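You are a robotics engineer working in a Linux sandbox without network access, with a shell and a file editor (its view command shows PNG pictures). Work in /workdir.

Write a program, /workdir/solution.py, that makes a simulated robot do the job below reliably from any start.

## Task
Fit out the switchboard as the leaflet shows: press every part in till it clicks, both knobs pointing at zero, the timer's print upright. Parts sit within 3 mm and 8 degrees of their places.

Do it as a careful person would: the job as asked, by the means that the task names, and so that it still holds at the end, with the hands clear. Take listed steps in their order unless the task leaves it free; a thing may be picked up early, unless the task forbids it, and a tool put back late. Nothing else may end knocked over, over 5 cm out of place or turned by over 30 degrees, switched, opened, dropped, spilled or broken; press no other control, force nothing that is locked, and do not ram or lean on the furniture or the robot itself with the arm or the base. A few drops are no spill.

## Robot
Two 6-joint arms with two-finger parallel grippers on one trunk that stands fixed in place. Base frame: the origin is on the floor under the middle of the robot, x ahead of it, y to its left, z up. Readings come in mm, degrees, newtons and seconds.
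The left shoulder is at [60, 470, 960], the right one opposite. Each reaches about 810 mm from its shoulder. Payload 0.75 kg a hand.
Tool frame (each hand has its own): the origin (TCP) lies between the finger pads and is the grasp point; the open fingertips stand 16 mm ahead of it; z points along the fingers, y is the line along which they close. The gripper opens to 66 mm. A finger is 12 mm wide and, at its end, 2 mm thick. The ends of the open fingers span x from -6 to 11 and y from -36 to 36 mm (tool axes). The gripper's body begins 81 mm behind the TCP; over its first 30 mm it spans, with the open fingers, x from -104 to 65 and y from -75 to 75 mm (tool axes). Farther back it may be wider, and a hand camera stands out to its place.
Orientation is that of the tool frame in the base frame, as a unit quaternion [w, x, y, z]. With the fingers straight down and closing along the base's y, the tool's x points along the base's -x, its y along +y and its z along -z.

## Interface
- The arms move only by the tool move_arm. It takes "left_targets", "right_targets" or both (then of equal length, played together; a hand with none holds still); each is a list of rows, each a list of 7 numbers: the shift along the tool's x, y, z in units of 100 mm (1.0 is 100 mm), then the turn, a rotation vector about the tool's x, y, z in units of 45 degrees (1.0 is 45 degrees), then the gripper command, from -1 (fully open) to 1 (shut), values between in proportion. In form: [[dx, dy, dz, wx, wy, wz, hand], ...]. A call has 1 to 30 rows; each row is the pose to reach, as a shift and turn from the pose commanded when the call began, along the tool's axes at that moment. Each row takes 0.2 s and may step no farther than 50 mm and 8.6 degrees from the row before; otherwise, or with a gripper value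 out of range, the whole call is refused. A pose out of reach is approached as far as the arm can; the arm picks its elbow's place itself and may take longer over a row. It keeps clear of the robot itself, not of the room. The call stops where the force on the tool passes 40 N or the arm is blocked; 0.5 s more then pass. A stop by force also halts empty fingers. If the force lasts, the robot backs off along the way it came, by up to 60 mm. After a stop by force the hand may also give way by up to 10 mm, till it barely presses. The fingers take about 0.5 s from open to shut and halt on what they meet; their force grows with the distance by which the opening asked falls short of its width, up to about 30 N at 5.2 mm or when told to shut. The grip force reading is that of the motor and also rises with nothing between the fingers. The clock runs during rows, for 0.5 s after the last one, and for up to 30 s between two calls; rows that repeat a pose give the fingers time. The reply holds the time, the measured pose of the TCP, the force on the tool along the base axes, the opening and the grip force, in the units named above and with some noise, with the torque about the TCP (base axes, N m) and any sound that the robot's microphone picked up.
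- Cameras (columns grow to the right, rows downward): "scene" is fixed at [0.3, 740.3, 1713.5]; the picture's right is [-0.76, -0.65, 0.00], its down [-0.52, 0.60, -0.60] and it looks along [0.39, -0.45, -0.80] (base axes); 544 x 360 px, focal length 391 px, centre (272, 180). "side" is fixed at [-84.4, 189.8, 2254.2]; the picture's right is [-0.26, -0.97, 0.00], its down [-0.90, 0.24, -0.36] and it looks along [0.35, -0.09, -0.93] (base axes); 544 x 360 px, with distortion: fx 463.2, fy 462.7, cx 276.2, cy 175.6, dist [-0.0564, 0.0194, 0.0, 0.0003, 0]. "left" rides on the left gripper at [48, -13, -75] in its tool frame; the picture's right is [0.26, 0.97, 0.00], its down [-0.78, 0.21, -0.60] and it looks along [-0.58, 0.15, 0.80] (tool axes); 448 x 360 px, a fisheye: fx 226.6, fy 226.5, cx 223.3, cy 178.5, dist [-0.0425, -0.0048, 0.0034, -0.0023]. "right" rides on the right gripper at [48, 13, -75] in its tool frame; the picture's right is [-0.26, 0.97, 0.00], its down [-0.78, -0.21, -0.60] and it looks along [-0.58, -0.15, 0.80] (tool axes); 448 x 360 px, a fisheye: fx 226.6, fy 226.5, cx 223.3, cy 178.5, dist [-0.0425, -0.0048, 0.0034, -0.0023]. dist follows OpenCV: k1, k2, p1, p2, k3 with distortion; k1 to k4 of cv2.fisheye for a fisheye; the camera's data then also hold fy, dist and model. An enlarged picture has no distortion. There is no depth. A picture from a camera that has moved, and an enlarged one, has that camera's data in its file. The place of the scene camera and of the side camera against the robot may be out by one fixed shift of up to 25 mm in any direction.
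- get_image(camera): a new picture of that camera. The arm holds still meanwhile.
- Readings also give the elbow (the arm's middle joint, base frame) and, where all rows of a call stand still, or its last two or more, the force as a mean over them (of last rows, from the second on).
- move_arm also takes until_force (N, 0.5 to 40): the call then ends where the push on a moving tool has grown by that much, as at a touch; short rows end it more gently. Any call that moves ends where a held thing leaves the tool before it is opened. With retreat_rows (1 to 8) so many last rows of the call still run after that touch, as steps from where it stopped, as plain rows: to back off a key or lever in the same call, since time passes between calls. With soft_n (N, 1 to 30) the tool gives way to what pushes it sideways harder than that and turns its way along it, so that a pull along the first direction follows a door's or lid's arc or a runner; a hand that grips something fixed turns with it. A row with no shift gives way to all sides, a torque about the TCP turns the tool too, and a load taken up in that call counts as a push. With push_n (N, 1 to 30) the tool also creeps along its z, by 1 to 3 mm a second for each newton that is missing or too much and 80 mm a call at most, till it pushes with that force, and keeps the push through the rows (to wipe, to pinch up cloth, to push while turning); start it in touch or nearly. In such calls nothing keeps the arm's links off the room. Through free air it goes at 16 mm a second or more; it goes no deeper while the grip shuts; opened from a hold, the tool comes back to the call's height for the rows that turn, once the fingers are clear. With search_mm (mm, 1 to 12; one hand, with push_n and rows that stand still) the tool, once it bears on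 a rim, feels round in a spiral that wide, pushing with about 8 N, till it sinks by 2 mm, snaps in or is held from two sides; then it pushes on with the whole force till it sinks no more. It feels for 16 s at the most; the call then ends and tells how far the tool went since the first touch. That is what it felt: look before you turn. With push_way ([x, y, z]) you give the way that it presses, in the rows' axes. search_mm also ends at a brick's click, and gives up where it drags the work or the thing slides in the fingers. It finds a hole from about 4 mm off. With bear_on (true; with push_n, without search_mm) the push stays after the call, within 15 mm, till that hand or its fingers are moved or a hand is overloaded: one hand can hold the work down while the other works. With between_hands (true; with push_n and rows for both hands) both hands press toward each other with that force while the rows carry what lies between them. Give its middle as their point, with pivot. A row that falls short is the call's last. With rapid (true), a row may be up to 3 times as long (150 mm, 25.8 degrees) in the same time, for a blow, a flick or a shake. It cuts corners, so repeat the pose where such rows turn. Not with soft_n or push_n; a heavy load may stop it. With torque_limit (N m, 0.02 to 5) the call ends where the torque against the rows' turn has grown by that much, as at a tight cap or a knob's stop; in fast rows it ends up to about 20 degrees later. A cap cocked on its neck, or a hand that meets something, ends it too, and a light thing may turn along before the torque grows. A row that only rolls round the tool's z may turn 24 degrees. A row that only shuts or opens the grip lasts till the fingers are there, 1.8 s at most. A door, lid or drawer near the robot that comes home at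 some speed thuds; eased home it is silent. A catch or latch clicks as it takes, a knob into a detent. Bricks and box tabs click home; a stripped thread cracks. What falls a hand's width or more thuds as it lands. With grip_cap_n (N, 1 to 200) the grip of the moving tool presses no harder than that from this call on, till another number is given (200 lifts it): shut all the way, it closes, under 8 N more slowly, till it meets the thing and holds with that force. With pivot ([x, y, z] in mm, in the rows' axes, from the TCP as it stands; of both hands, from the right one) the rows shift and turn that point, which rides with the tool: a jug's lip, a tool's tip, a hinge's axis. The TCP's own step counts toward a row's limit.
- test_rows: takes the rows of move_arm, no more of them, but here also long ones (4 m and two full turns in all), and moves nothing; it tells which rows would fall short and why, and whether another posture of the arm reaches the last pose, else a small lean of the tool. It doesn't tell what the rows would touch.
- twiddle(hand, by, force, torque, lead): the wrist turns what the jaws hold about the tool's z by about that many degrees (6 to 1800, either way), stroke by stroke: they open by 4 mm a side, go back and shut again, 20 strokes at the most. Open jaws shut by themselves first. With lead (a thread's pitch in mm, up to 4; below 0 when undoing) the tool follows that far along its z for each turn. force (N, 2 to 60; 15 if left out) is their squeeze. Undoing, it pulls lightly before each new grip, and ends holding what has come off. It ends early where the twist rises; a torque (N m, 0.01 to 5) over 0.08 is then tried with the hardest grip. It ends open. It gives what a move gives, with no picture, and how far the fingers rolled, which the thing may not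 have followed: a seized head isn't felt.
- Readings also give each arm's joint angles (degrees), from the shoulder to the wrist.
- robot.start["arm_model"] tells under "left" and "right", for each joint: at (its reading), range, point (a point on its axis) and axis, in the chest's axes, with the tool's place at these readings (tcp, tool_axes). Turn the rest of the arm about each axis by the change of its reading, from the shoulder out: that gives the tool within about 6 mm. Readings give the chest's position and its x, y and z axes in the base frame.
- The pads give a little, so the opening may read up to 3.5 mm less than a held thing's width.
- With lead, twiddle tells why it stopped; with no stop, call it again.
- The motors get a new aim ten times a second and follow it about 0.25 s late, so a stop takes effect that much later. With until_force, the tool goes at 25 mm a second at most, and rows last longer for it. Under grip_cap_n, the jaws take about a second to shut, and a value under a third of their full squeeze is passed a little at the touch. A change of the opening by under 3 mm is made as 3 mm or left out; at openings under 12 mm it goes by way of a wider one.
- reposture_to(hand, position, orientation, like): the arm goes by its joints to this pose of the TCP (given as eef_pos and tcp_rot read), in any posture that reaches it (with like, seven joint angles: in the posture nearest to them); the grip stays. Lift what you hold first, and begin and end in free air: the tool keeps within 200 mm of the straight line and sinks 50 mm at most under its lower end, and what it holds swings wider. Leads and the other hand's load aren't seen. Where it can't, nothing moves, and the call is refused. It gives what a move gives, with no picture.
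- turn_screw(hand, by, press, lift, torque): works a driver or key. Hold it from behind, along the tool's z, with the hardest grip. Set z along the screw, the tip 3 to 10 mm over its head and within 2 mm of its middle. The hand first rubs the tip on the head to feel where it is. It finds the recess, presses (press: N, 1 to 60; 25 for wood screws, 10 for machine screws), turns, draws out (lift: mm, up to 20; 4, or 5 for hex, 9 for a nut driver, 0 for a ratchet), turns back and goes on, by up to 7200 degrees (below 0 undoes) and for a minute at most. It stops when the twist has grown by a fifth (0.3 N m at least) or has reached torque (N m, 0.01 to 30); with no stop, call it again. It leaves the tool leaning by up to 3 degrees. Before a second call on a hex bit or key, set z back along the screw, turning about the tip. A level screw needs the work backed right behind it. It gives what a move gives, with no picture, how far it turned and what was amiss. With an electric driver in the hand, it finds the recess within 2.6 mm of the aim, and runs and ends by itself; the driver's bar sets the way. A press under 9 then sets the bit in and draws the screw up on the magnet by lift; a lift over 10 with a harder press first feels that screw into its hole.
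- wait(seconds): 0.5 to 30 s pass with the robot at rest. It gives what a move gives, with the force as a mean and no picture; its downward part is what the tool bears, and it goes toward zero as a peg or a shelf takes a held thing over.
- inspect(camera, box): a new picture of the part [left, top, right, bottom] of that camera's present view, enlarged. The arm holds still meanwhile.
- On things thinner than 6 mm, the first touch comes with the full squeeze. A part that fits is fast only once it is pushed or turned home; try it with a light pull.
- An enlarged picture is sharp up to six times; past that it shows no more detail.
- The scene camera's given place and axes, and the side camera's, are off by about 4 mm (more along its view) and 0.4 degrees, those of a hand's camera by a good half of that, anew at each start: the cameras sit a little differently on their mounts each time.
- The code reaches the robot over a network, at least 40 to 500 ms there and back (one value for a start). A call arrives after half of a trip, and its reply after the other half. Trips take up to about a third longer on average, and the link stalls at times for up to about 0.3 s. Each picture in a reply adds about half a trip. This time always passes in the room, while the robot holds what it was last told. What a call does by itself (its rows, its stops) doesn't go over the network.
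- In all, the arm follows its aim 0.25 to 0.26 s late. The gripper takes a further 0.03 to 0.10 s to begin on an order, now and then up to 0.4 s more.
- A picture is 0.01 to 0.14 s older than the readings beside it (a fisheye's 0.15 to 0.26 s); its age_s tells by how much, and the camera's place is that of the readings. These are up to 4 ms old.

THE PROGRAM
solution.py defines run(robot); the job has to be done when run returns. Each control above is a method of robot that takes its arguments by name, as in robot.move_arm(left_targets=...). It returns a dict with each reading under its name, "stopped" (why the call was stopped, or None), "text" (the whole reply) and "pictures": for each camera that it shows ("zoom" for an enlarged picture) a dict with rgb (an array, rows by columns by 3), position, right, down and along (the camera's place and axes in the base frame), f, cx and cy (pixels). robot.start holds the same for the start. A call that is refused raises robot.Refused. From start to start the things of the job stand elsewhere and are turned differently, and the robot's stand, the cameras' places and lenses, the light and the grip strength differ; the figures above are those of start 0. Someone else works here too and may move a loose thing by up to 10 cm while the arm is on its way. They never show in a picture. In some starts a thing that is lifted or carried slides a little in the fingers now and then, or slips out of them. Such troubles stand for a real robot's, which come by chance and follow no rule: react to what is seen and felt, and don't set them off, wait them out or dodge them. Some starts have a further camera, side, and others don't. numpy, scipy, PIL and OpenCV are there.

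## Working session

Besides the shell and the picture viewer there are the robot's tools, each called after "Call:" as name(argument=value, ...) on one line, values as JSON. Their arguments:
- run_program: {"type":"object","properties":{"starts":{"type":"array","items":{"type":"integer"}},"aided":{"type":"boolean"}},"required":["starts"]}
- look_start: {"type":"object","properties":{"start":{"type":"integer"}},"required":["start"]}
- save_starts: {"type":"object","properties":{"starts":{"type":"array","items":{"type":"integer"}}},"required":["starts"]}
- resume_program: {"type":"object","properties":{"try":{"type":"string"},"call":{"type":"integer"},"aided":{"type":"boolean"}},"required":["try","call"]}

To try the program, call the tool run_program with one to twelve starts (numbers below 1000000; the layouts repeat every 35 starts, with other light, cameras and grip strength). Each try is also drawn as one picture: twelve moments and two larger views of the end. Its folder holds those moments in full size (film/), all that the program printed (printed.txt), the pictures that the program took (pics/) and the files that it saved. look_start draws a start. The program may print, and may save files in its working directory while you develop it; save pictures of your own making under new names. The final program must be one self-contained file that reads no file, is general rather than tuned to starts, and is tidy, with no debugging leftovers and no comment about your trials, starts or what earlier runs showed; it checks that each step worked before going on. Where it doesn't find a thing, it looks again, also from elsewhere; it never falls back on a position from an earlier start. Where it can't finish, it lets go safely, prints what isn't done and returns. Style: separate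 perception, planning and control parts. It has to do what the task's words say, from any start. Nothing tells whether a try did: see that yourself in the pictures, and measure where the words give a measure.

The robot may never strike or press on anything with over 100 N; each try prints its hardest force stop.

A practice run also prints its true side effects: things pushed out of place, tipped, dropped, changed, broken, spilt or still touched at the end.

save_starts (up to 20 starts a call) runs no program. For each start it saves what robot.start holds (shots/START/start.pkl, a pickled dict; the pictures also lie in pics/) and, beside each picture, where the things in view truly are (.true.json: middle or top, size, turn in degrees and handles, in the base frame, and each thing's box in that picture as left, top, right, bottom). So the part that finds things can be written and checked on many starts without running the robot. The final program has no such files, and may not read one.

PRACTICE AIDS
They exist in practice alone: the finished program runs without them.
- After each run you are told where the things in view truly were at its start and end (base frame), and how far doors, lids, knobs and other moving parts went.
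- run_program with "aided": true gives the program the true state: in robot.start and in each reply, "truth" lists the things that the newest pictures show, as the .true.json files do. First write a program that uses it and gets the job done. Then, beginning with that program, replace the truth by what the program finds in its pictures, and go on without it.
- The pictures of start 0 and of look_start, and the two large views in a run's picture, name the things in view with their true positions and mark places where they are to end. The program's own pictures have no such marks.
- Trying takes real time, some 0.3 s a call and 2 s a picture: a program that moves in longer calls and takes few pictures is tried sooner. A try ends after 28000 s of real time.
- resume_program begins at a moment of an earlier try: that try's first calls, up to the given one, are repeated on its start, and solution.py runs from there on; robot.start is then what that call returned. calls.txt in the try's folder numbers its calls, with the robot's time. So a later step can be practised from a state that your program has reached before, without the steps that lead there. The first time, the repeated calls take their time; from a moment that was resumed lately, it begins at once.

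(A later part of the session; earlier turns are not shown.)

```bash
cd /workdir && cat src/f_kin.py src/g_plan.py
```

```text
# ======================================================================================
# The arms: kinematics, the gripper's shape and the calibration against the board.
# ======================================================================================

SIDES = ("left", "right")
UPPER_ARM, FOREARM, HAND_LENGTH = (59.55, 300.0), 300.0, 199.7
FULL_OPENING = 66.0
DOWN = turn("y", 180)
# The +y finger of a shut gripper in slices: z, x from, x to, y from, y to
FINGER = ((16, -2.5, 7.5, 0, 1.5), (-39, -17.5, 22.5, 3, 25), (-56, -24, 33, 4, 27), (-85, -24, 33, 4, 27))
# Rail, wrist, camera housing and hand camera: x, y and z ranges
GRIPPER_BODY = (((-30, 25), (-76, 76), (-115, -81)), ((-38, 38), (-35, 35), (-230, -115)),
                ((-113, -56), (-26, 26), (-148, -98)), ((40, 66), (-26, 26), (-90, -66)))


class Linkage:
    """Kinematics of one arm."""

    def __init__(self, model, chest):
        turning = [i for i, axis in enumerate(model["axis"]) if np.linalg.norm(axis) > 0.5]
        self.turning = turning
        self.limits = np.array(model["range"])[turning]
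        self.shoulder = np.array(model["point"][1]) + chest
        self.sense = np.sign(model["axis"][0][2])

    def frames(self, q):
        """The pose of each joint (its axis: z, y, y, z, y, z) and at last that of the tool."""
        s, q = self.sense, np.asarray(q).T
        links = (pose(self.shoulder) @ turn("z", s * q[0]), turn("y", q[1]),
                 shift(UPPER_ARM[0], 0, UPPER_ARM[1]) @ turn("y", q[2]),
                 shift(0, 0, FOREARM) @ turn("z", s * q[3]), turn("y", q[4]), turn("z", s * q[5]),
                 shift(0, 0, HAND_LENGTH))
        return list(itertools.accumulate(links, np.matmul))

    def forward(self, q):
        return self.frames(q)[-1]

    def jacobian(self, q, point=None):
        """Shift (mm) and turn (degrees) of a point that rides on the tool, per degree of each joint."""
        *joints, tool = self.frames(q)
        axes = np.array([T[:3, 1] if i in (1, 2, 4) else self.sense * T[:3, 2] for i, T in enumerate(joints)])
        levers = (tool[:3, 3] if point is None else point) - np.array([T[:3, 3] for T in joints])
        return np.r_[np.radians(np.cross(axes, levers)).T, axes.T]

    def solve(self, tool):
        """The joint angles for one pose or many, elbow up and wrist bent forward; NaN where it is too far."""
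        wrist = tool[..., :3, 3] - HAND_LENGTH * tool[..., :3, 2] - self.shoulder
        upper, crank = np.hypot(*UPPER_ARM), np.arctan2(*UPPER_ARM)
        cos = ((wrist ** 2).sum(-1) - upper ** 2 - FOREARM ** 2) / (2 * upper * FOREARM)
        bend = np.arccos(np.where(abs(cos) < 1, cos, np.nan))
        waist = np.arctan2(wrist[..., 1], wrist[..., 0])
        shoulder = (np.arctan2(np.hypot(wrist[..., 0], wrist[..., 1]), wrist[..., 2]) - crank
                    - np.arctan2(FOREARM * np.sin(bend), upper + FOREARM * cos))
        pitch = shoulder + bend + crank
        along = np.stack([np.cos(waist) * np.sin(pitch), np.sin(waist) * np.sin(pitch), np.cos(pitch)], -1)
        across = np.stack([-np.sin(waist), np.cos(waist), 0 * waist], -1)
        M = np.stack([np.cross(across, along), across, along], -2) @ tool[..., :3, :3]
        return np.degrees(np.stack([self.sense * waist, shoulder, bend + crank,
                                    self.sense * np.arctan2(M[..., 1, 2], M[..., 0, 2]),
                                    np.arccos(np.clip(M[..., 2, 2], -1, 1)),
                                    self.sense * np.arctan2(M[..., 2, 1], -M[..., 2, 0])], -1))

    def elbow(self, q):
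        waist, shoulder = np.radians(self.sense * q[..., 0]), np.radians(q[..., 1]) + np.arctan2(*UPPER_ARM)
        return self.shoulder + np.hypot(*UPPER_ARM) * np.stack(
            [np.cos(waist) * np.sin(shoulder), np.sin(waist) * np.sin(shoulder), np.cos(shoulder)], -1)

    def sharpen(self, q, tool):
        """Coarsely read joint angles, brought in line with the finer reading of the tool's pose."""
        for _ in range(2):
            now = self.forward(q)
            miss = np.r_[tool[:3, 3] - now[:3, 3], pose_step(tool @ inverse(now))[3:]]
            J = self.jacobian(q)
            q = q + np.linalg.solve(J.T @ J + 0.02 * np.eye(6), J.T @ miss)
        return q


def finger_corners(opening, side):
    return np.array([(x, side * (opening / 2 + y), z) for z, *span in FINGER
                     for x in span[:2] for y in span[2:]])


def finger_cover(mount, opening, grow=2.0):
    """A test for the points (camera's axes) that the gripper hides from its own camera."""
    hulls = [ConvexHull(finger_corners(opening, side)).equations for side in (-1, 1)]
    eye = mount[:3, 3]

    def covered(points):
        points = apply(mount, points)
        hidden = points[:, 2] < -70
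        for planes in hulls:
            closing = (points - eye) @ planes[:, :3].T
            at = -(planes[:, :3] @ eye + planes[:, 3] - grow) / np.where(abs(closing) < 1e-9, 1e-9, closing)
            near, far = np.where(closing < 0, at, -1).max(1), np.where(closing > 0, at, 9).min(1)
            hidden |= (near < far) & (near < 1) & (far > 0)
        return hidden

    return covered


class Calibration:
    """Joint offsets, hand-camera mounts and the board's pose, from all sightings of the board."""

    ARM_SLACK = np.array([1, 0.6, 0.6, 4, 3, 4, 2.5, 2.5, 4, 0.3, 0.3, 0.3])
    NOISE = np.diag([0.35, 0.35, 0.35, 0.13, 0.13, 0.1]) ** 2

    def __init__(self, linkages, mounts, board):
        self.linkages, self.given_mounts = linkages, mounts
        self.slack = np.r_[200, 200, 15, 30, self.ARM_SLACK, self.ARM_SLACK]
        self.prior = np.r_[board[:2, 3], TABLE_HEIGHT + BOARD_SIZE[2], heading(board[:2, 0]), np.zeros(24)]
        self.values = self.prior.copy()
        self.sightings = []

    def _arm(self, side, values=None):
        at = 4 + 12 * SIDES.index(side)
        return (self.values if values is None else values)[at:at + 12]

    def board(self, values=None):
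        values = self.values if values is None else values
        return pose(values[:3]) @ turn("z", values[3])

    def offsets(self, side):
        return self._arm(side)[:6]

    def mount(self, side, values=None):
        return self.given_mounts[side] @ step_pose(self._arm(side, values)[6:])

    def camera(self, side, q, values=None):
        return self.linkages[side].forward(q + self._arm(side, values)[:6]) @ self.mount(side, values)

    def _miss(self, values, side, q, seen_at, whiten):
        expected = inverse(self.camera(side, q, values)) @ self.board(values)
        return whiten @ pose_step(inverse(seen_at) @ expected)

    def add(self, side, q, seen_at, spread):
        """Take in the board's pose as a hand's camera saw it, with that pose's covariance."""
        eye = inverse(seen_at)[:3, 3]
        about_eye = np.eye(6)
        about_eye[:3, 3:] = np.radians(np.cross(eye, np.eye(3))).T
        whiten = np.linalg.inv(np.linalg.cholesky(spread + about_eye @ self.NOISE @ about_eye.T))
        self.sightings.append((side, q, seen_at, whiten))
        for _ in range(3):
            normal = np.diag(1 / self.slack ** 2)
            rhs = normal @ (self.prior - self.values)
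            for sighting in self.sightings:
                miss = self._miss(self.values, *sighting)
                J = np.zeros((6, len(self.values)))
                first = 4 + 12 * SIDES.index(sighting[0])
                for i in (*range(4), *range(first, first + 12)):
                    J[:, i] = (self._miss(self.values + 0.01 * np.eye(28)[i], *sighting) - miss) / 0.01
                weight = 1 / (1 + miss @ miss / 30) if sighting is not self.sightings[-1] or _ else 1.0
                normal += weight * J.T @ J
                rhs -= weight * J.T @ miss
            self.values = self.values + np.linalg.solve(normal, rhs)


# ======================================================================================
# Planning: which arm takes a part how, where it is put down on the way, and the paths.
# ======================================================================================

HOVER = 45.0          # straight up and down over each pick and each place
FINGER_ROOM = 8.0     # between each open finger and the part, when taking it
RELEASE_ROOM = 4.0    # and when letting go


def box_surface(ranges, spacing):
    ticks = [np.linspace(a, b, int(np.ceil((b - a) / spacing)) + 1) for a, b in ranges]
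    grid = np.array(list(itertools.product(*ticks)))
    return grid[((grid == grid.min(0)) | (grid == grid.max(0))).any(1)]


BODY_POINTS = np.concatenate([box_surface(ranges, 20) for ranges in GRIPPER_BODY])


@functools.lru_cache(None)
def gripper_points(shut, wide):
    """Points on the gripper, its fingers swept between two openings, and the grade of room that each needs."""
    slices, points, grades = np.array(FINGER)[::-1], [], []
    for z in (16, 11, 5, -2, -10, -19, -29, -39, -52, -66, -80):
        x0, x1, y0, y1 = (np.interp(z, slices[:, 0], slices[:, i]) for i in range(1, 5))
        ring = box_surface(((x0, x1), (shut / 2 + y0, wide / 2 + y1), (z, z)), 6 if z > -15 else 14)
        points += [ring, ring * [1, -1, 1]]
        grades += [0 if z > -15 else 1] * 2 * len(ring)
    return np.concatenate(points + [BODY_POINTS]), np.array(grades + [2] * len(BODY_POINTS))


class Terrain:
    """The height of everything on the table, widened by several grades of safety room."""

    ORIGIN, SIZE, CELL = np.array([100, -750]), (450, 750), 2.0
    SIDEWAYS, UPWARD = (2, 6, 10, 20, 40), np.array([1.5, 4, 7, 18, 40])

    def __init__(self, solids):
        height = np.full(self.SIZE, TABLE_HEIGHT, np.float32)
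        for solid in sorted(solids, key=lambda corners: corners[:, 2].max()):
            cells = np.round((solid[:, :2] - self.ORIGIN) / self.CELL * 16).astype(np.int32)
            cv2.fillConvexPoly(height, cv2.convexHull(cells[:, ::-1].copy()), float(solid[:, 2].max()), shift=4)
        discs = (cv2.getStructuringElement(cv2.MORPH_ELLIPSE, (r + 1, r + 1)) for r in self.SIDEWAYS)
        self.heights = np.array([cv2.dilate(height, disc) for disc in discs])

    def _cells(self, points):
        return tuple(((points[..., i] - self.ORIGIN[i]) / self.CELL + 0.5).astype(int).clip(0, self.SIZE[i] - 1)
                     for i in range(2))

    def room(self, poses, points, *gradings):
        """For each pose, the least height of the points that ride on it over what their grades ask."""
        points = points @ poses[:, :3, :3].transpose(0, 2, 1) + poses[:, None, :3, 3]
        cells = self._cells(points)
        rooms = [(points[..., 2] - self.heights[(grades, *cells)] - self.UPWARD[grades]).min(1) for grades in gradings]
        return rooms if len(rooms) > 1 else rooms[0]

    def clearance(self, spots):
        """How far each spot is from the nearest thing on the table."""
        bare = (self.heights[0] <= TABLE_HEIGHT).astype(np.uint8)
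        return cv2.distanceTransform(bare, cv2.DIST_L2, 5)[self._cells(spots)] * self.CELL


class Grasp:
    """A way to hold a part: the tool's pose in the part's frame, the part's width there, and how poor a hold it is."""

    def __init__(self, tool, width, cost):
        self.tool, self.width, self.cost = tool, width, cost
        self.wide = min(width + 2 * FINGER_ROOM, FULL_OPENING)
        self.loose = min(width + 2 * RELEASE_ROOM, FULL_OPENING)


def finger_gap(shape, tool, opening):
    return shape.distance(apply(tool, gripper_points(opening, opening)[0])).min()


@functools.lru_cache(None)
def grasps_of(kind):
    tilts = (0, 12, 24, 35, 44, 90, 135, 180) if kind.round else (
        0, 15, 28, 36, 41, 45, 49, 54, 62, 75, 90, 105, 120, 135, 150, 165, 180)
    tilts = {wrap(way * tilt) for tilt in tilts for way in (1, -1)}
    depths = ((6.5, 0), (4, 0.3)) if kind.radius < 38 else ((11, 0),)
    grasps = []
    for (hold, width), tilt, (depth, cost), flip in itertools.product(kind.holds, sorted(tilts), depths, (0, 180)):
        tool = hold @ turn("y", tilt) @ DOWN @ turn("z", flip) @ shift(-2.5, 0, depth - 16)
        grasp = Grasp(tool, width, cost + abs(hold[2, 1]) + abs(hold[0, 3]) / 20)
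        if finger_gap(kind.shape, tool, width) > -0.8 and finger_gap(kind.shape, tool, width + 8) > 3:
            grasps.append(grasp)
    return grasps


def posture_cost(linkage, q, slack=3):
    """How awkward some joint angles are: small in the middle of the range, infinite where they won't do."""
    margin = np.minimum(q - linkage.limits[:, 0], linkage.limits[:, 1] - q)
    margin[:, 2] = np.minimum(margin[:, 2], q[:, 2] - 24)
    margin[:, 4] = np.minimum(margin[:, 4], q[:, 4] - 10)
    roll = np.radians(linkage.sense * q[:, 5])
    margin[:, 4] = np.minimum(margin[:, 4], np.interp(np.cos(roll), (-1, 0.6, 0.95), (118, 112, 95)) - q[:, 4])
    cost = (2 * np.exp(-margin / 8)).sum(1) + (q[:, 3] / 120) ** 2
    return np.where(margin.min(1) > slack, cost, np.inf)


class Move:
    """One part's way in one hand: taken with the tool at take, and put down at put, or seated there."""

    def __init__(self, part, side, grasp, twist, put, stops, cost):
        self.part, self.side, self.grasp, self.twist = part, side, grasp, twist
        self.put, self.stops, self.cost = put, stops, cost

    @property
    def take(self):
        return twisted(self.part.at, self.twist) @ self.grasp.tool


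def twisted(T, degrees):
    """A pose turned about the vertical."""
    return pose(T[:3, 3], (turn("z", degrees) @ T)[:3, :3])


class Planner:
    STOP_COST = 3.0     # of putting a part down on the way
    TWISTS = (0, -10, 10, -20, 20)

    def __init__(self, arms, bench):
        self.arms, self.bench = arms, bench

    def hand_costs(self, side, tools, spans, terrain):
        """The cost of the hand's coming straight down to each pose, its fingers sweeping that span of openings."""
        arm = self.arms[side]
        cost = (np.degrees(np.arccos(np.clip(-tools[:, 2, 2], -1, 1))) / 60) ** 2
        cost += np.maximum(*(posture_cost(arm.linkage, arm.joints_for(shift(0, 0, z) @ tools)) for z in (0, HOVER)))
        for span in np.unique(spans[np.isfinite(cost)], axis=0):
            points, grades = gripper_points(*span)
            live = np.flatnonzero(np.isfinite(cost) & (spans == span).all(1))
            for some in np.array_split(live, len(live) // 300 + 1):
                tight, roomy = terrain.room(tools[some], points, grades, grades + (grades > 0))
                cost[some] += np.where(tight > 0, np.clip(-roomy / 12, 0, 1.5), np.inf)
        return cost

    def grip_costs(self, kind, places, terrain, taking, wanted=None):
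        """The cost of having a hand on a part, for each place of the part (rows) and each arm and grasp (columns)."""
        grasps, places = grasps_of(kind), np.array(places)
        tools = np.array([grasp.tool for grasp in grasps])
        spans = np.array([(grasp.width, grasp.wide if taking else grasp.loose) for grasp in grasps])
        heights = np.einsum("pi,gij->pgj", places[:, 2, :3], tools[:, :3, :3])
        level = (heights[..., 2] < -np.cos(np.radians(57))) & (abs(heights[..., 1]) < 0.2)
        costs = np.full((len(places), len(SIDES), len(grasps)), np.inf)
        for i, side in enumerate(SIDES):
            p, g = np.nonzero(level if wanted is None else level & wanted.reshape(len(SIDES), -1)[i])
            costs[p, i, g] = self.hand_costs(side, places[p] @ tools[g], spans[g], terrain)
        return (costs + [grasp.cost for grasp in grasps]).reshape(len(places), -1)

    def take_costs(self, part, terrain):
        """Cost and twist for each arm and grasp; a part that is taken askew turns as the fingers shut."""
        kind, grasps = part.kind, grasps_of(part.kind)
        places = [twisted(part.at, twist) for twist in self.TWISTS]
        costs = self.grip_costs(kind, places, terrain, True) + abs(np.array(self.TWISTS))[:, None] / 7
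        for row, column in zip(*np.nonzero(np.isfinite(costs))):
            grasp = grasps[column % len(grasps)]
            if row and finger_gap(kind.shape, inverse(part.at) @ places[row] @ grasp.tool, grasp.wide) < 3:
                costs[row, column] = np.inf
        return costs.min(0), np.array(self.TWISTS)[costs.argmin(0)]

    def free_spots(self, kind, terrain):
        """Places on the table with room for a part, spread out, the handiest first."""
        grid = np.array(list(itertools.product(*(range(low + 40, high - 39, 10) for low, high in TABLE), [0])))
        spots = apply(self.bench.board, grid)[:, :2]
        room = terrain.clearance(spots)
        reaches = np.array([np.linalg.norm(spots - arm.linkage.shoulder[:2], axis=1) for arm in self.arms.values()])
        for_one = np.minimum(room, 100) - 0.25 * abs(reaches.min(0) - 400)
        for_both = np.minimum(room, 60) - 0.5 * reaches.max(0)
        chosen, free = [], (room > kind.radius + 8) & (reaches.min(0) < 640)
        for score in itertools.islice(itertools.cycle((for_one, for_both)), 20):
            if free.any():
                chosen.append(spots[np.argmax(np.where(free, score, -np.inf))])
                free &= np.linalg.norm(spots - chosen[-1], axis=1) > 50
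        return chosen

    def plan(self, part, seat, terrain, aside=False, later=None):
        """The first move on a part's cheapest way to its seat, or None.

        With aside the part is put down on the table at least once, at a place from which it can be
        taken among the obstacles of later.
        """
        kind, grasps, later = part.kind, grasps_of(part.kind), later or terrain
        take, twists = self.take_costs(part, terrain)
        if not np.isfinite(take).any():
            return None
        goals = [self.bench.board @ seat @ turn("z", angle) for angle in range(0, 360, kind.period or 15)]
        costs = self.grip_costs(kind, shift(0, 0, -1) @ goals, later, False)
        onward, puts = costs.min(0), [goals[row] for row in costs.argmin(0)]
        moves = []

        def best_move(stops):
            column = np.argmin(take + onward)
            return Move(part, SIDES[column // len(grasps)], grasps[column % len(grasps)], twists[column],
                        puts[column], stops, take[column] + onward[column])

        if not aside:
            moves.append(best_move(0))
        if aside or moves[0].cost > self.STOP_COST + 2:
            places = [resting(kind, *spot, turn("z", angle) @ stance) for spot in self.free_spots(kind, later)
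                      for stance in kind.stances for angle in range(0, 360, 30 if kind.round else 20)]
            wanted = np.isfinite(take) | np.isfinite(onward)
            costs = self.grip_costs(kind, places, later, True, wanted)
            for stops in (1, 2):
                if stops == 2:
                    if min(move.cost for move in moves) < 2 * self.STOP_COST + 4:
                        break
                    costs = self.grip_costs(kind, places, later, True)
                    onward = (costs + (costs + direct).min(1)[:, None]).min(0) + self.STOP_COST
                direct = onward
                through = costs + (costs + onward).min(1)[:, None] + self.STOP_COST
                onward, puts = through.min(0), [places[row] for row in through.argmin(0)]
                moves.append(best_move(stops))
        move = min(moves, key=lambda move: move.cost)
        return move if np.isfinite(move.cost) else None

    def route(self, side, start, goal, terrain, opening, load=(), grade=3):
        """Joint angles to pass on the way from start to goal, or None.

        load: points of what the hand holds, in the tool's frame.
        """
        arm = self.arms[side]
        points, _ = gripper_points(round(opening), round(opening))
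        points = np.concatenate([points, np.reshape(load, (-1, 3))])

        def room(q):
            return terrain.room(arm.tool_at(q), points, grade)

        def clear(a, b, tight=0.0):
            q = np.linspace(a, b, int(abs(a - b).max() / 2) + 2)
            return np.isfinite(posture_cost(arm.linkage, q[1:], slack=-3)).all() and room(q).min() >= tight

        def exits(q):
            """(cost, way) for ways from q up to where there is room all round."""
            tool = arm.tool_at(q)
            inward = unit((arm.linkage.shoulder - tool[:3, 3]) * [1, 1, 0])
            close = terrain.room(tool[None], points, 1)[0]
            for back, up in itertools.product((0, 40, 90, 160), (0, 20, 45, 80, 130, 200, 280)):
                n = (back + up) // 25 + 1
                tools = np.array([pose(share * (back * inward + [0, 0, up])) @ tool for share in np.arange(n + 1) / n])
                way = arm.joints_for(tools)
                if (np.isfinite(posture_cost(arm.linkage, way[1:], slack=-3)).all() and room(way[-1:])[0] >= 0
                        and terrain.room(tools, points, 1).min() >= min(close - 1, 0)):
                    yield up + 1.5 * back, list(way[1:]) if up + back else []

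        pairs = sorted(itertools.product(exits(start), exits(goal)), key=lambda pair: pair[0][0] + pair[1][0])
        for (_, out), (_, back) in pairs[:250]:
            if clear(([start] + out)[-1], ([goal] + back)[-1]):
                return out + back[::-1] + [goal]
        return None
```

```bash
cd /workdir && cat src/h_arm.py exp5.py exp_lib.py exp4.py rec.py mk.sh
```

```text
# ======================================================================================
# Control of one arm.
# ======================================================================================

class Arm:
    """One arm.  Joint angles are as read; poses are true ones, by way of the calibration.

    The joints are soft and stick, so the arm keeps book of its aim, the angles last commanded,
    and allows for how far each joint lags behind that.
    """

    STIFFNESS = np.array([2.0, 4.0, 8.0, 1.3, 1.7, 0.8])    # N m a degree
    BACK_OFF = np.array([1.0, 3.6, 1.5, 1.3, 1.3, 1.3])

    def __init__(self, robot, side):
        self.robot, self.side = robot, side
        self.linkage = Linkage(robot.start["arm_model"][side], np.array([0, 0, robot.start["chest position"][2]]))
        self.calibration = None
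        self.note(robot.start)
        self.given_mount = inverse(self.read_pose) @ View(robot.start["pictures"][side]).pose
        self.aim = self.q.copy()
        self.grip = -1.0

    def note(self, reply):
        w, x, y, z = reply[self.side + "_tcp_rot"]
        self.read_pose = pose(reply[self.side + "_eef_pos"], Rotation.from_quat([x, y, z, w]).as_matrix())
        read = np.array(reply[self.side + "_joint angles"])[self.linkage.turning]
        self.q = self.linkage.sharpen(read, self.read_pose)
        self.opening = reply[self.side + "_opening"]
        self.force = np.array(reply[self.side + "_contact_force"])
        self.reply = reply

    def tool_at(self, q):
        return self.linkage.forward(q + self.calibration.offsets(self.side))

    @property
    def tool(self):
        return self.tool_at(self.q)

    def joints_for(self, tool):
        return self.linkage.solve(tool) - self.calibration.offsets(self.side)

    def jacobian(self, point=None):
        return self.linkage.jacobian(self.q + self.calibration.offsets(self.side), point)

    @staticmethod
    def lag(q, way):
        """Where the joints come to rest against their aim, after moving that way."""
        sag = np.array([0, 0.72 + 0.02 * q[1], 0.3, 0, 0.03, 0])
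        friction = np.array([0.16, 0.82 + 0.008 * q[1], 0.3, 0.2, 0.15, 0.12])
        return sag - friction * way

    def reset(self, q):
        tool = self.linkage.forward(q)
        x, y, z, w = Rotation.from_matrix(tool[:3, :3]).as_quat()
        self.note(self.robot.reposture_to(hand=self.side, position=tool[:3, 3].tolist(), orientation=[w, x, y, z],
                                          like=np.insert(q, 2, 0).tolist()))
        self.aim = np.array(q)

    def send(self, aims, **options):
        """One row for each aim.  Tells whether all of them were played."""
        for i in range(0, len(aims), 30):
            back = inverse(self.linkage.forward(self.aim))
            rows = [[*(pose_step(back @ self.linkage.forward(q)) / np.repeat([100, 45], 3)).tolist(), self.grip]
                    for q in aims[i:i + 30]]
            self.note(self.robot.move_arm(**{self.side + "_targets": rows}, **options))
            self.aim = np.array(aims[i:i + 30][-1])
            if self.reply["stopped"]:
                print("STOPPED", self.reply["stopped"][:90])
                self.aim = self.q.copy()
                return False
        return True

    def rows(self, aims, pace=45.0):
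        """The aims, with as many between them as it takes to keep each step within the pace."""
        rows, last = [], self.aim
        for aim in aims:
            n = 1
            while True:
                part = np.linspace(last, aim, n + 1)
                poses = [self.linkage.forward(q) for q in part]
                steps = np.array([gap(a, b) for a, b in zip(poses, poses[1:])])
                excess = max(steps[:, 0].max() / pace, steps[:, 1].max() / min(8.2, pace / 3))
                if excess <= 1:
                    break
                n = max(n + 1, int(n * excess))
            rows += list(part[1:])
            last = aim
        return rows

    def play(self, aims, pace=45.0, **options):
        return self.send(self.rows(aims, pace), **options)

    def way_down(self, tool):
        """The way that each joint turns as the tool comes straight down to a pose."""
        return np.where(self.joints_for(tool) > self.joints_for(shift(0, 0, 5) @ tool), 1, -1)

    def land(self, aim, way):
        """Back off from an aim, and creep up to it so that each joint comes from a known side."""
        back = way * self.BACK_OFF
        creep = way * np.minimum(self.BACK_OFF, 1.0)
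        return self.play([aim - back] * 2 + [aim - creep * share for share in (1, 0.62, 0.3, 0.15, 0, 0)])

    def servo(self, tool, within, tries=4):
        """Correct the aim till the tool is within some millimetres of a pose that is close by."""
        q = self.joints_for(tool)
        for _ in range(tries):
            if np.linalg.norm((self.tool - tool)[:3, 3]) < within:
                return True
            miss = q - self.q
            way = np.sign(miss) * (abs(miss) > 0.08)
            fresh = q - self.lag(q, 0.8 * way)
            aim = self.aim + 0.9 * miss * abs(way)
            self.play([np.where((fresh - aim) * way > 0, fresh, aim)] * 2)
        return np.linalg.norm((self.tool - tool)[:3, 3]) < within

    def bearing(self, point, force):
        """What to add to the aim so that a point that rides on the tool presses down with that force."""
        return np.degrees(self.jacobian(point)[:3].T @ [0, 0, -force]) / 1000 / self.STIFFNESS

    def set_opening(self, opening, **options):
        self.grip = float(np.clip(1 - 2 * opening / FULL_OPENING, -1, 1))
        return self.send([self.aim] * 2, **options)

    def look(self, box=None):
        if box is None:
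            view = View(self.robot.get_image(camera=self.side)["pictures"][self.side])
        else:
            view = View(self.robot.inspect(camera=self.side, box=[int(b) for b in box])["pictures"]["zoom"])
        self.q = self.linkage.sharpen(self.q, view.pose @ inverse(self.given_mount))
        mount = self.calibration.mount(self.side)
        return view, self.tool @ mount, finger_cover(mount, self.opening)
def solids(things): return [apply(T,s) for sh,T in things for s in sh.solids]
def calibration_looks(arm, planner, terrain, count):
    outward, board = np.sign(arm.linkage.shoulder[1]), arm.calibration.board()
    tools = np.array([board @ shift(x, outward * y, z) @ turn("x", -outward * inward) @ turn("y", pitch) @ turn("z", roll) @ DOWN
                      for x, y, z, inward, pitch, roll in itertools.product((-90, -20), (30, 100, 170), (100, 160), (0, 22, 44), (-20, 8), range(-100, 101, 25))])
    q = arm.joints_for(tools)
    way = unit((np.linalg.inv(tools @ arm.calibration.mount(arm.side)) @ board)[:, :3, 3])
    points, _ = gripper_points(66, 66)
    good = (posture_cost(arm.linkage, q) < 1.5) & (way[:, 2] > 0.8) & (way[:, 1] < 0.2 * way[:, 2]) & (terrain.room(tools, points, np.full(len(points), 4)) > 0)
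    q = q[good]
    chosen = [np.argmax(way[good, 2])]
    while len(chosen) < count:
        chosen.append(np.argmax(np.linalg.norm(q[:, None] - q[chosen], axis=2).min(1)))
    return [q[chosen[0]]] + sorted(q[chosen[1:]], key=lambda angles: angles[5])
def run(robot):
    np.set_printoptions(precision=2,suppress=True,linewidth=200)
    arms={s:Arm(robot,s) for s in SIDES}; P=Planner(arms)
    cal=Calibration({s:arms[s].linkage for s in SIDES},{s:arms[s].given_mount for s in SIDES},shift(480,0,780))
    for s,g in (('left',1),('right',-1)):
        a=arms[s]; a.calibration=cal; a.lens=View(robot.start['pictures'][s]); a.park=a.linkage.solve(shift(300,g*600,1020)@turn('z',g*30)@DOWN)
        a.reset(a.park)
    def snap(a,tag,box=None):
        r=robot.get_image(camera=a.side) if box is None else robot.inspect(camera=a.side,box=[int(b) for b in box])
        pic=r['pictures'][a.side if box is None else 'zoom']
        _D.append(dict(tag=tag,side=a.side,pic=pic,cam=a.tool@cal.mount(a.side),mount=cal.mount(a.side),q=a.q.copy(),opening=a.opening,truth=r['truth'],B=cal.board())); return r
    for s,g in (('left',1),('right',-1)):
        a=arms[s]
        q=a.joints_for(shift(370,g*110,1040)@turn('y',-5)@DOWN); a.play([q,q]); sight=a.look(); snap(a,'first')
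        T,su,sp=search_board(*sight,4); print(s,'board',su,T[:3,3])
        cal.add(s,a.q,inverse(sight[1])@T,sp); B=cal.board()
        terr=Terrain(solids([(BOARD,B)])+leaflet_solids(shift(B[0,3]+130,B[1,3],740)@turn('y',27),130))
        def go(q):
            r=P.route(s,a.q,q,terr,66)
            if r is None: print('no route',a.q,q); return False
            return a.play([x-a.lag(x,0) for x in r+[q]])
        for q in calibration_looks(a,P,terr,7):
            if not go(q): continue
            sight=a.look(); T,su,sp=fit_shape([sight],BOARD,cal.board(),(8,8,8,2,2,2),(14,9,5,3,2))
            print('  ',q,'%.2f'%su,pose_step(inverse(cal.board())@T))
            if su>.5: cal.add(s,a.q,inverse(sight[1])@T,sp)
        print(cal.values)
        for name,(x,y,z,lean) in dict(mid=(400,60,1050,25),midnear=(350,60,1030,-5),near=(370,300,1050,0),far=(480,300,1050,18)).items():
            q=a.joints_for(shift(x,g*y+.5*B[1,3],z)@turn('y',-lean)@DOWN)
            if np.isnan(q).any(): print('unreachable',name); continue
            if not go(q): continue
            r=snap(a,name)
            if name in('near','far'):
                for t in r['truth']:
                    if 'leaf' in t['name'] or (t['centre'][0]>480)!=(name=='far') or t['centre'][1]*g<0: continue
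                    c=apply(inverse(a.tool@cal.mount(s)),[t['centre']]); u=a.lens.pixels(c)[0]; w=226*60/np.linalg.norm(c)
                    if w<u[0]<448-w and 0<u[1]<300: snap(a,'zoom '+t['name'],[u[0]-w,max(u[1]-w,0),u[0]+w,u[1]+w])
        go(a.park)

def kind_of(n): return [k for k in KINDS if k.name in n.replace('lamp ','')][0]
def true_pose(t):
    k=kind_of(t['name'])
    if t['tilt']>45: A=turn('z',t['yaw']+(90 if k is TIMER else 270))@turn('x',-90)
    else: A=turn('z',t['yaw']+90)
    return k,resting(k,*t['centre'][:2],A)
def leaflet_things(T):
    return [(Shape([((0,0,z+12.5),(2,420,25),.1) for z in range(0,297,25)]),T)]
def draw(view,shape,seen_at,im=None,s=1,covered=None,col=None):
    if im is None: im=cv2.resize((255*(view.rgb/255)**.7).astype(np.uint8),None,fx=s,fy=s,interpolation=cv2.INTER_CUBIC)
    m=EdgeMatch(view,shape,seen_at,3,covered)
    if m.count:
        near=(m.strength*np.exp(-.5*m.offset**2)).max(1)
        for uv,n in zip(m.uv,near):
            cv2.circle(im,tuple(np.round(((uv+.5)*s-.5)*16).astype(int)),12,col or ((0,255,0) if n>.4 else (255,0,0)),-1,cv2.LINE_AA,4)
    return im
_N=[0]
def save(name,sight,*things):
    im=None
    for sh,T in things: im=draw(sight[0],sh,inverse(sight[1])@T,im,covered=sight[2])
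    _N[0]+=1; cv2.imwrite('d%03d_%s.png'%(_N[0],name),(sight[0].rgb if im is None else im)[...,::-1])
def setup(robot):
    np.set_printoptions(precision=2,suppress=True,linewidth=200)
    arms={s:Arm(robot,s) for s in SIDES}; rng=np.random.default_rng(0)
    a=arms['right']; v=View(robot.start['pictures']['right'])
    T,su,sp=search_board(v,v.pose,finger_cover(a.given_mount,66),4)
    cal=Calibration({s:arms[s].linkage for s in SIDES},{s:arms[s].given_mount for s in SIDES},T)
    for a in arms.values(): a.calibration=cal
    cal.add('right',arms['right'].q,inverse(v.pose)@T,sp)
    park={s:arms[s].linkage.solve(shift(250,g*650,1020)@turn('z',g*40)@DOWN) for s,g in (('left',1),('right',-1))}
    for s in SIDES: arms[s].reset(park[s]); arms[s].park=park[s]; arms[s].lens=View(robot.start['pictures'][s])
    for s,g in (('left',1),('right',-1)):
        a=arms[s]; B=cal.board(); first=s=='left'; n=0
        while n<7:
            tl=B@shift(rng.uniform(-90,0),g*rng.uniform(30,170),rng.uniform(100,170))@turn('x',-g*rng.uniform(0,45))@turn('y',rng.uniform(-20,10))@turn('z',rng.uniform(-100,100))@DOWN
            q=a.joints_for(tl)
            if np.isnan(q).any() or q[2]<30 or abs(q[3])>90 or abs(q[5])>160 or q[4]<20: continue
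            cam=tl@cal.mount(s); d=apply(inverse(cam),B[:3,3]); 
            if d[1]>0.2*d[2] or unit(d)[2]<.75: continue
            n+=1; a.play([q,q]); sight=a.look()
            if first: T,su,sp=search_board(*sight,4); first=False
            else: T,su,sp=fit_shape([sight],BOARD,cal.board(),(8,8,8,2,2,2),(14,9,5,3,2))
            if su>.5: cal.add(s,a.q,inverse(sight[1])@T,sp)
        a.play([a.aim-[0,12,0,0,0,0],park[s]])
    return arms,cal
def zoom(a,point,radius):
    c=apply(inverse(a.tool@a.calibration.mount(a.side)),[point]); u=a.lens.pixels(c)[0]; w=226*radius/np.linalg.norm(c)
    return a.look([max(u[0]-w,0),max(u[1]-w,0),min(u[0]+w,448),min(u[1]+w,360)])
def say(a,tag):
    print(tag,'op %.1f'%a.opening,'F',a.force,[l[:60] for l in a.reply['text'].split('\n') if not l.startswith(('left','right','time','chest','stops so'))])
def plan_direct(P,cal,kind,seat,p,others):
    B=cal.board(); L=shift(B[0,3]+290-96,B[1,3],740)@turn('y',27)
    terr=Terrain([(BOARD,B)]+leaflet_things(L)+[(k.shape,T) for k,T in others])
    picks=P.options(kind,[p[1]],terr,True)
    puts=P.options(kind,[B@seat@turn('z',a) for a in range(0,360,kind.period or 15)],terr,False)
    best={}
    for c,side,g,goal in puts: best.setdefault((side,g),(c,goal))
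    d=sorted([(c+best[side,g][0],side,g,best[side,g][1]) for c,side,g,_ in picks if (side,g) in best],key=lambda x:x[0])
    return d[0] if d else None
def do_pick(a,kind,T,g):
    a.grip=1-2*g.wide/66
    a.play([a.aim-[0,12,0,0,0,0],a.joints_for(shift(0,0,45)@T@g.tool)-[0,16,0,0,0,0]])
    tl=shift(0,0,45)@T@g.tool; way=a.way_down(tl); q=a.joints_for(tl); a.play([q-a.lag(q,way)]*2)
    s=zoom(a,apply(T,kind.middle),kind.radius+20)
    fits=[fit_shape([s],kind.shape,shift(*o,0)@T,(6,6,6,1,3,1) if not kind.round else (6,6,1.5,.5,.5,10),(36,24,14,8,5,3)) for o in [(0,0),(7,0),(-7,0),(0,7),(0,-7)]]
    T2,su,sp=max(fits,key=lambda f:f[1]); print('see',round(su,2),pose_step(inverse(T)@T2),'z %.1f'%(T2[2,3]-T[2,3])); T=T2
    a.play([a.joints_for(shift(0,0,z)@T@g.tool)-a.lag(q,way) for z in (32,24,20,20)]); e=(a.tool-shift(0,0,20)@T@g.tool)[:3,3]
    a.servo(shift(0,0,20)@T@g.tool,1.5); bias=a.q-a.aim; bias[1]=min(bias[1],a.lag(q,way)[1]+.2); e2=(a.tool-shift(0,0,20)@T@g.tool)[:3,3]
    a.play([a.joints_for(shift(0,0,z)@T@g.tool)-bias for z in (14,8,4,2,1,1)]); e3=(a.tool-T@g.tool)[:3,3]; a.servo(T@g.tool,1.5,3)
    print('at pick',e,e2,e3,(a.tool-T@g.tool)[:3,3])
    a.set_opening(0); G=inverse(a.tool)@T
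    a.play([a.joints_for(shift(0,0,z)@a.tool)-a.lag(q,-way) for z in (5,15,45,45)],20)
    s=zoom(a,apply(a.tool@G,kind.middle),kind.radius+12)
    T2,su,sp=fit_shape([s],kind.shape,a.tool@G,(3,3,3,5,3,3),(24,14,8,5,3))
    print('held %.1f'%a.opening,round(su,2),pose_step(inverse(a.tool@G)@T2)); return inverse(a.tool)@T2
def measure(a,kind,G,B,name=None,slack=(1,1,1,3,1,1)):
    def cover(s):
        H=inverse(s[1])@a.tool@G; eye=inverse(H)[:3,3]
        return s[0],s[1],lambda X:s[2](X)|kind.shape.hides(eye,apply(inverse(H),X),2)
    f=a.look(); s=zoom(a,apply(a.tool@G,kind.middle-[0,0,8]),kind.radius+18)
    T2,su,sp=fit_shape([s],kind.shape,a.tool@G,slack,(14,8,5,3)); d=pose_step(inverse(a.tool@G)@T2); G=inverse(a.tool)@T2
    B2,su2,sp=fit_shape([cover(f),cover(s)],BOARD,B,(3,3,3,1,1,1),(8,5,3,2))
    if name: save(name,s,(kind.shape,T2),(BOARD,B2))
    return G,B2,d,su,su2
def run(robot):
    arms,cal=setup(robot); P=Planner(arms); truth=robot.start['truth']; rng=np.random.default_rng(0)
    parts=[true_pose(x) for x in truth if 'leaf' not in x['name']]; done=[]; last=None; seen=set()
    for kind,seat in SEATS[:5]:
        if kind in seen: continue
        opts=[(plan_direct(P,cal,kind,seat,p,[x for x in parts if x is not p]+done),p) for p in parts if p[0] is kind]
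        opts=[o for o in opts if o[0]]
        if not opts: print('skip',kind.name); continue
        (c,side,g,goal),p=min(opts,key=lambda o:o[0][0]); seen.add(kind)
        a=arms[side]; B=cal.board(); inboard=inverse(B)@goal; parts=[x for x in parts if x is not p]
        print('=====',kind.name,side,'%.1f'%c,'tool z',g.tool[:3,2],'x',g.tool[:3,0])
        if last and last is not a: last.play([last.aim-[0,12,0,0,0,0],last.park])
        last=a; G=do_pick(a,kind,p[1],g)
        tl=shift(0,0,kind.plug+40)@goal@inverse(G)
        a.play([a.aim-[0,12,0,0,0,0],a.joints_for(tl)-[0,9,0,0,0,0],a.joints_for(tl)],30)
        def tip(): return apply(a.tool@G,[0,0,kind.bottom])
        def miss(): return tip()-apply(mouth,[0,0,kind.bottom])
        def at(x,y,z): return a.joints_for(shift(x,y,z)@mouth@inverse(G))
        for trial in range(10):
            mode=('peck','rub','search')[trial%3] if trial<9 else 'rub'
            mouth=shift(0,0,kind.plug)@B@inboard; way=a.way_down(mouth@inverse(G)); q=at(0,0,0)
            a.play([at(0,0,z)-a.lag(q,way) for z in (12,7,7)],20)
            G,B,d,su,su2=measure(a,kind,G,B,'hover' if trial==0 else None); mouth=shift(0,0,kind.plug)@B@inboard
            print(mode,'slid',d,'%.2f %.2f'%(su,su2))
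            a.servo(shift(0,0,3)@mouth@inverse(G),1.0,4); log=[miss()]
            if mode=='search':
                ax=(inverse(a.linkage.forward(a.aim))[:3,:3]@[0,0,-1]).tolist()
                a.send([a.aim]*2,push_n=6,push_way=ax,search_mm=3); say(a,'   '); log.append(miss()); a.aim=a.q-a.lag(a.q,way*[0,1,0,0,0,0])
            else:
                for k in range(6):
                    bias=a.q-a.aim; bias[1]=a.lag(q,way)[1]
                    if mode=='peck' or k==0:
                        m=miss(); a.play([at(0,0,z)-bias for z in (0,-2,-4.5,-4.5)]); log.append(miss())
                        if miss()[2]<-2.2: break
                        if mode=='peck':
                            a.play([at(0,0,4)-a.lag(q,-way)]*2); a.servo(shift(0,0,3)@mouth@inverse(G),1.0,3)
                        centre=np.zeros(2)
                    else:
                        m=miss(); r=1.5+.3*k; down=a.bearing(tip(),3.5)-a.lag(q,way*[0,1,0,0,0,0])
                        a.play([at(centre[0]+r*np.cos(t),centre[1]+r*np.sin(t),m[2])+down for t in np.arange(8)*np.pi/3+k]+[at(*centre,m[2])+down]*1); log.append(miss()); centre-=.5*miss()[:2]
                        if miss()[2]<-2.2: break
            print('    ',*[x.round(1) for x in log],'F',a.force)
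            if trial<9:
                t0=a.tool; a.play([a.joints_for(shift(0,0,z)@t0)-a.lag(q,-way) for z in (2,6,12,25,25)],20); a.reset(at(*rng.normal(size=2)*4,20)-a.lag(q,-way))
        for f in (4,8,12,16,20,24,28,32):
            m=miss(); ok=a.play([at(0,0,m[2]-1.5)+a.bearing(tip(),f)-a.lag(q,way*[0,1,0,0,0,0])]*3); say(a,' push %d %s'%(f,miss()))
            if not ok or 'snap' in a.reply['text']: break
        a.play([a.q-a.lag(a.q,0)]*2); a.set_opening(g.loose); t0=a.tool
        a.play([a.joints_for(shift(0,0,z)@t0)-a.lag(q,-way) for z in (5,15,45,45)],20); a.reset(a.q-a.lag(a.q,0))
        f=a.look(); s=zoom(a,apply(goal,kind.middle),kind.radius+18)
        B2,su,sp=fit_shape([f],BOARD,B,(3,3,3,1,1,1),(8,5,3,2))
        T2,su,sp=fit_shape([s],kind.shape,B2@inboard,(2,2,4,2,2,2),(24,14,8,5,3)); save('end',s,(kind.shape,T2),(BOARD,B2)); print('end',round(su,2),pose_step(inverse(B2@inboard)@T2))
        done.append((kind,goal))

import pickle as _pk, time as _time
class _Rec:
    def __init__(s,r): s._r=r; s.start=r.start; s.Refused=r.Refused; s.log=[]
    def __getattr__(s,n):
        def f(**k):
            try: r=getattr(s._r,n)(**k)
            except s.Refused as e:
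                s.log.append((n,'refused',k,str(e),0)); raise
            s.log.append((n,_TAG[0],k,r,0)); return r
        return f
_TAG=['']; _D=[]
_run=run
import builtins as _bi
_OUT=open('out.txt','w')
def print(*a,**k): _bi.print(*a,file=_OUT,flush=True)
def run(robot):
    R=_Rec(robot)
    try: _run(R)
    finally: _pk.dump((R.start,R.log),open('log.pkl','wb')); _pk.dump(_D,open('D.pkl','wb'))
#!/bin/bash
cd /workdir; cat src/[a-h]_*.py "$@" rec.py > solution.py; python3 -m py_compile solution.py
```

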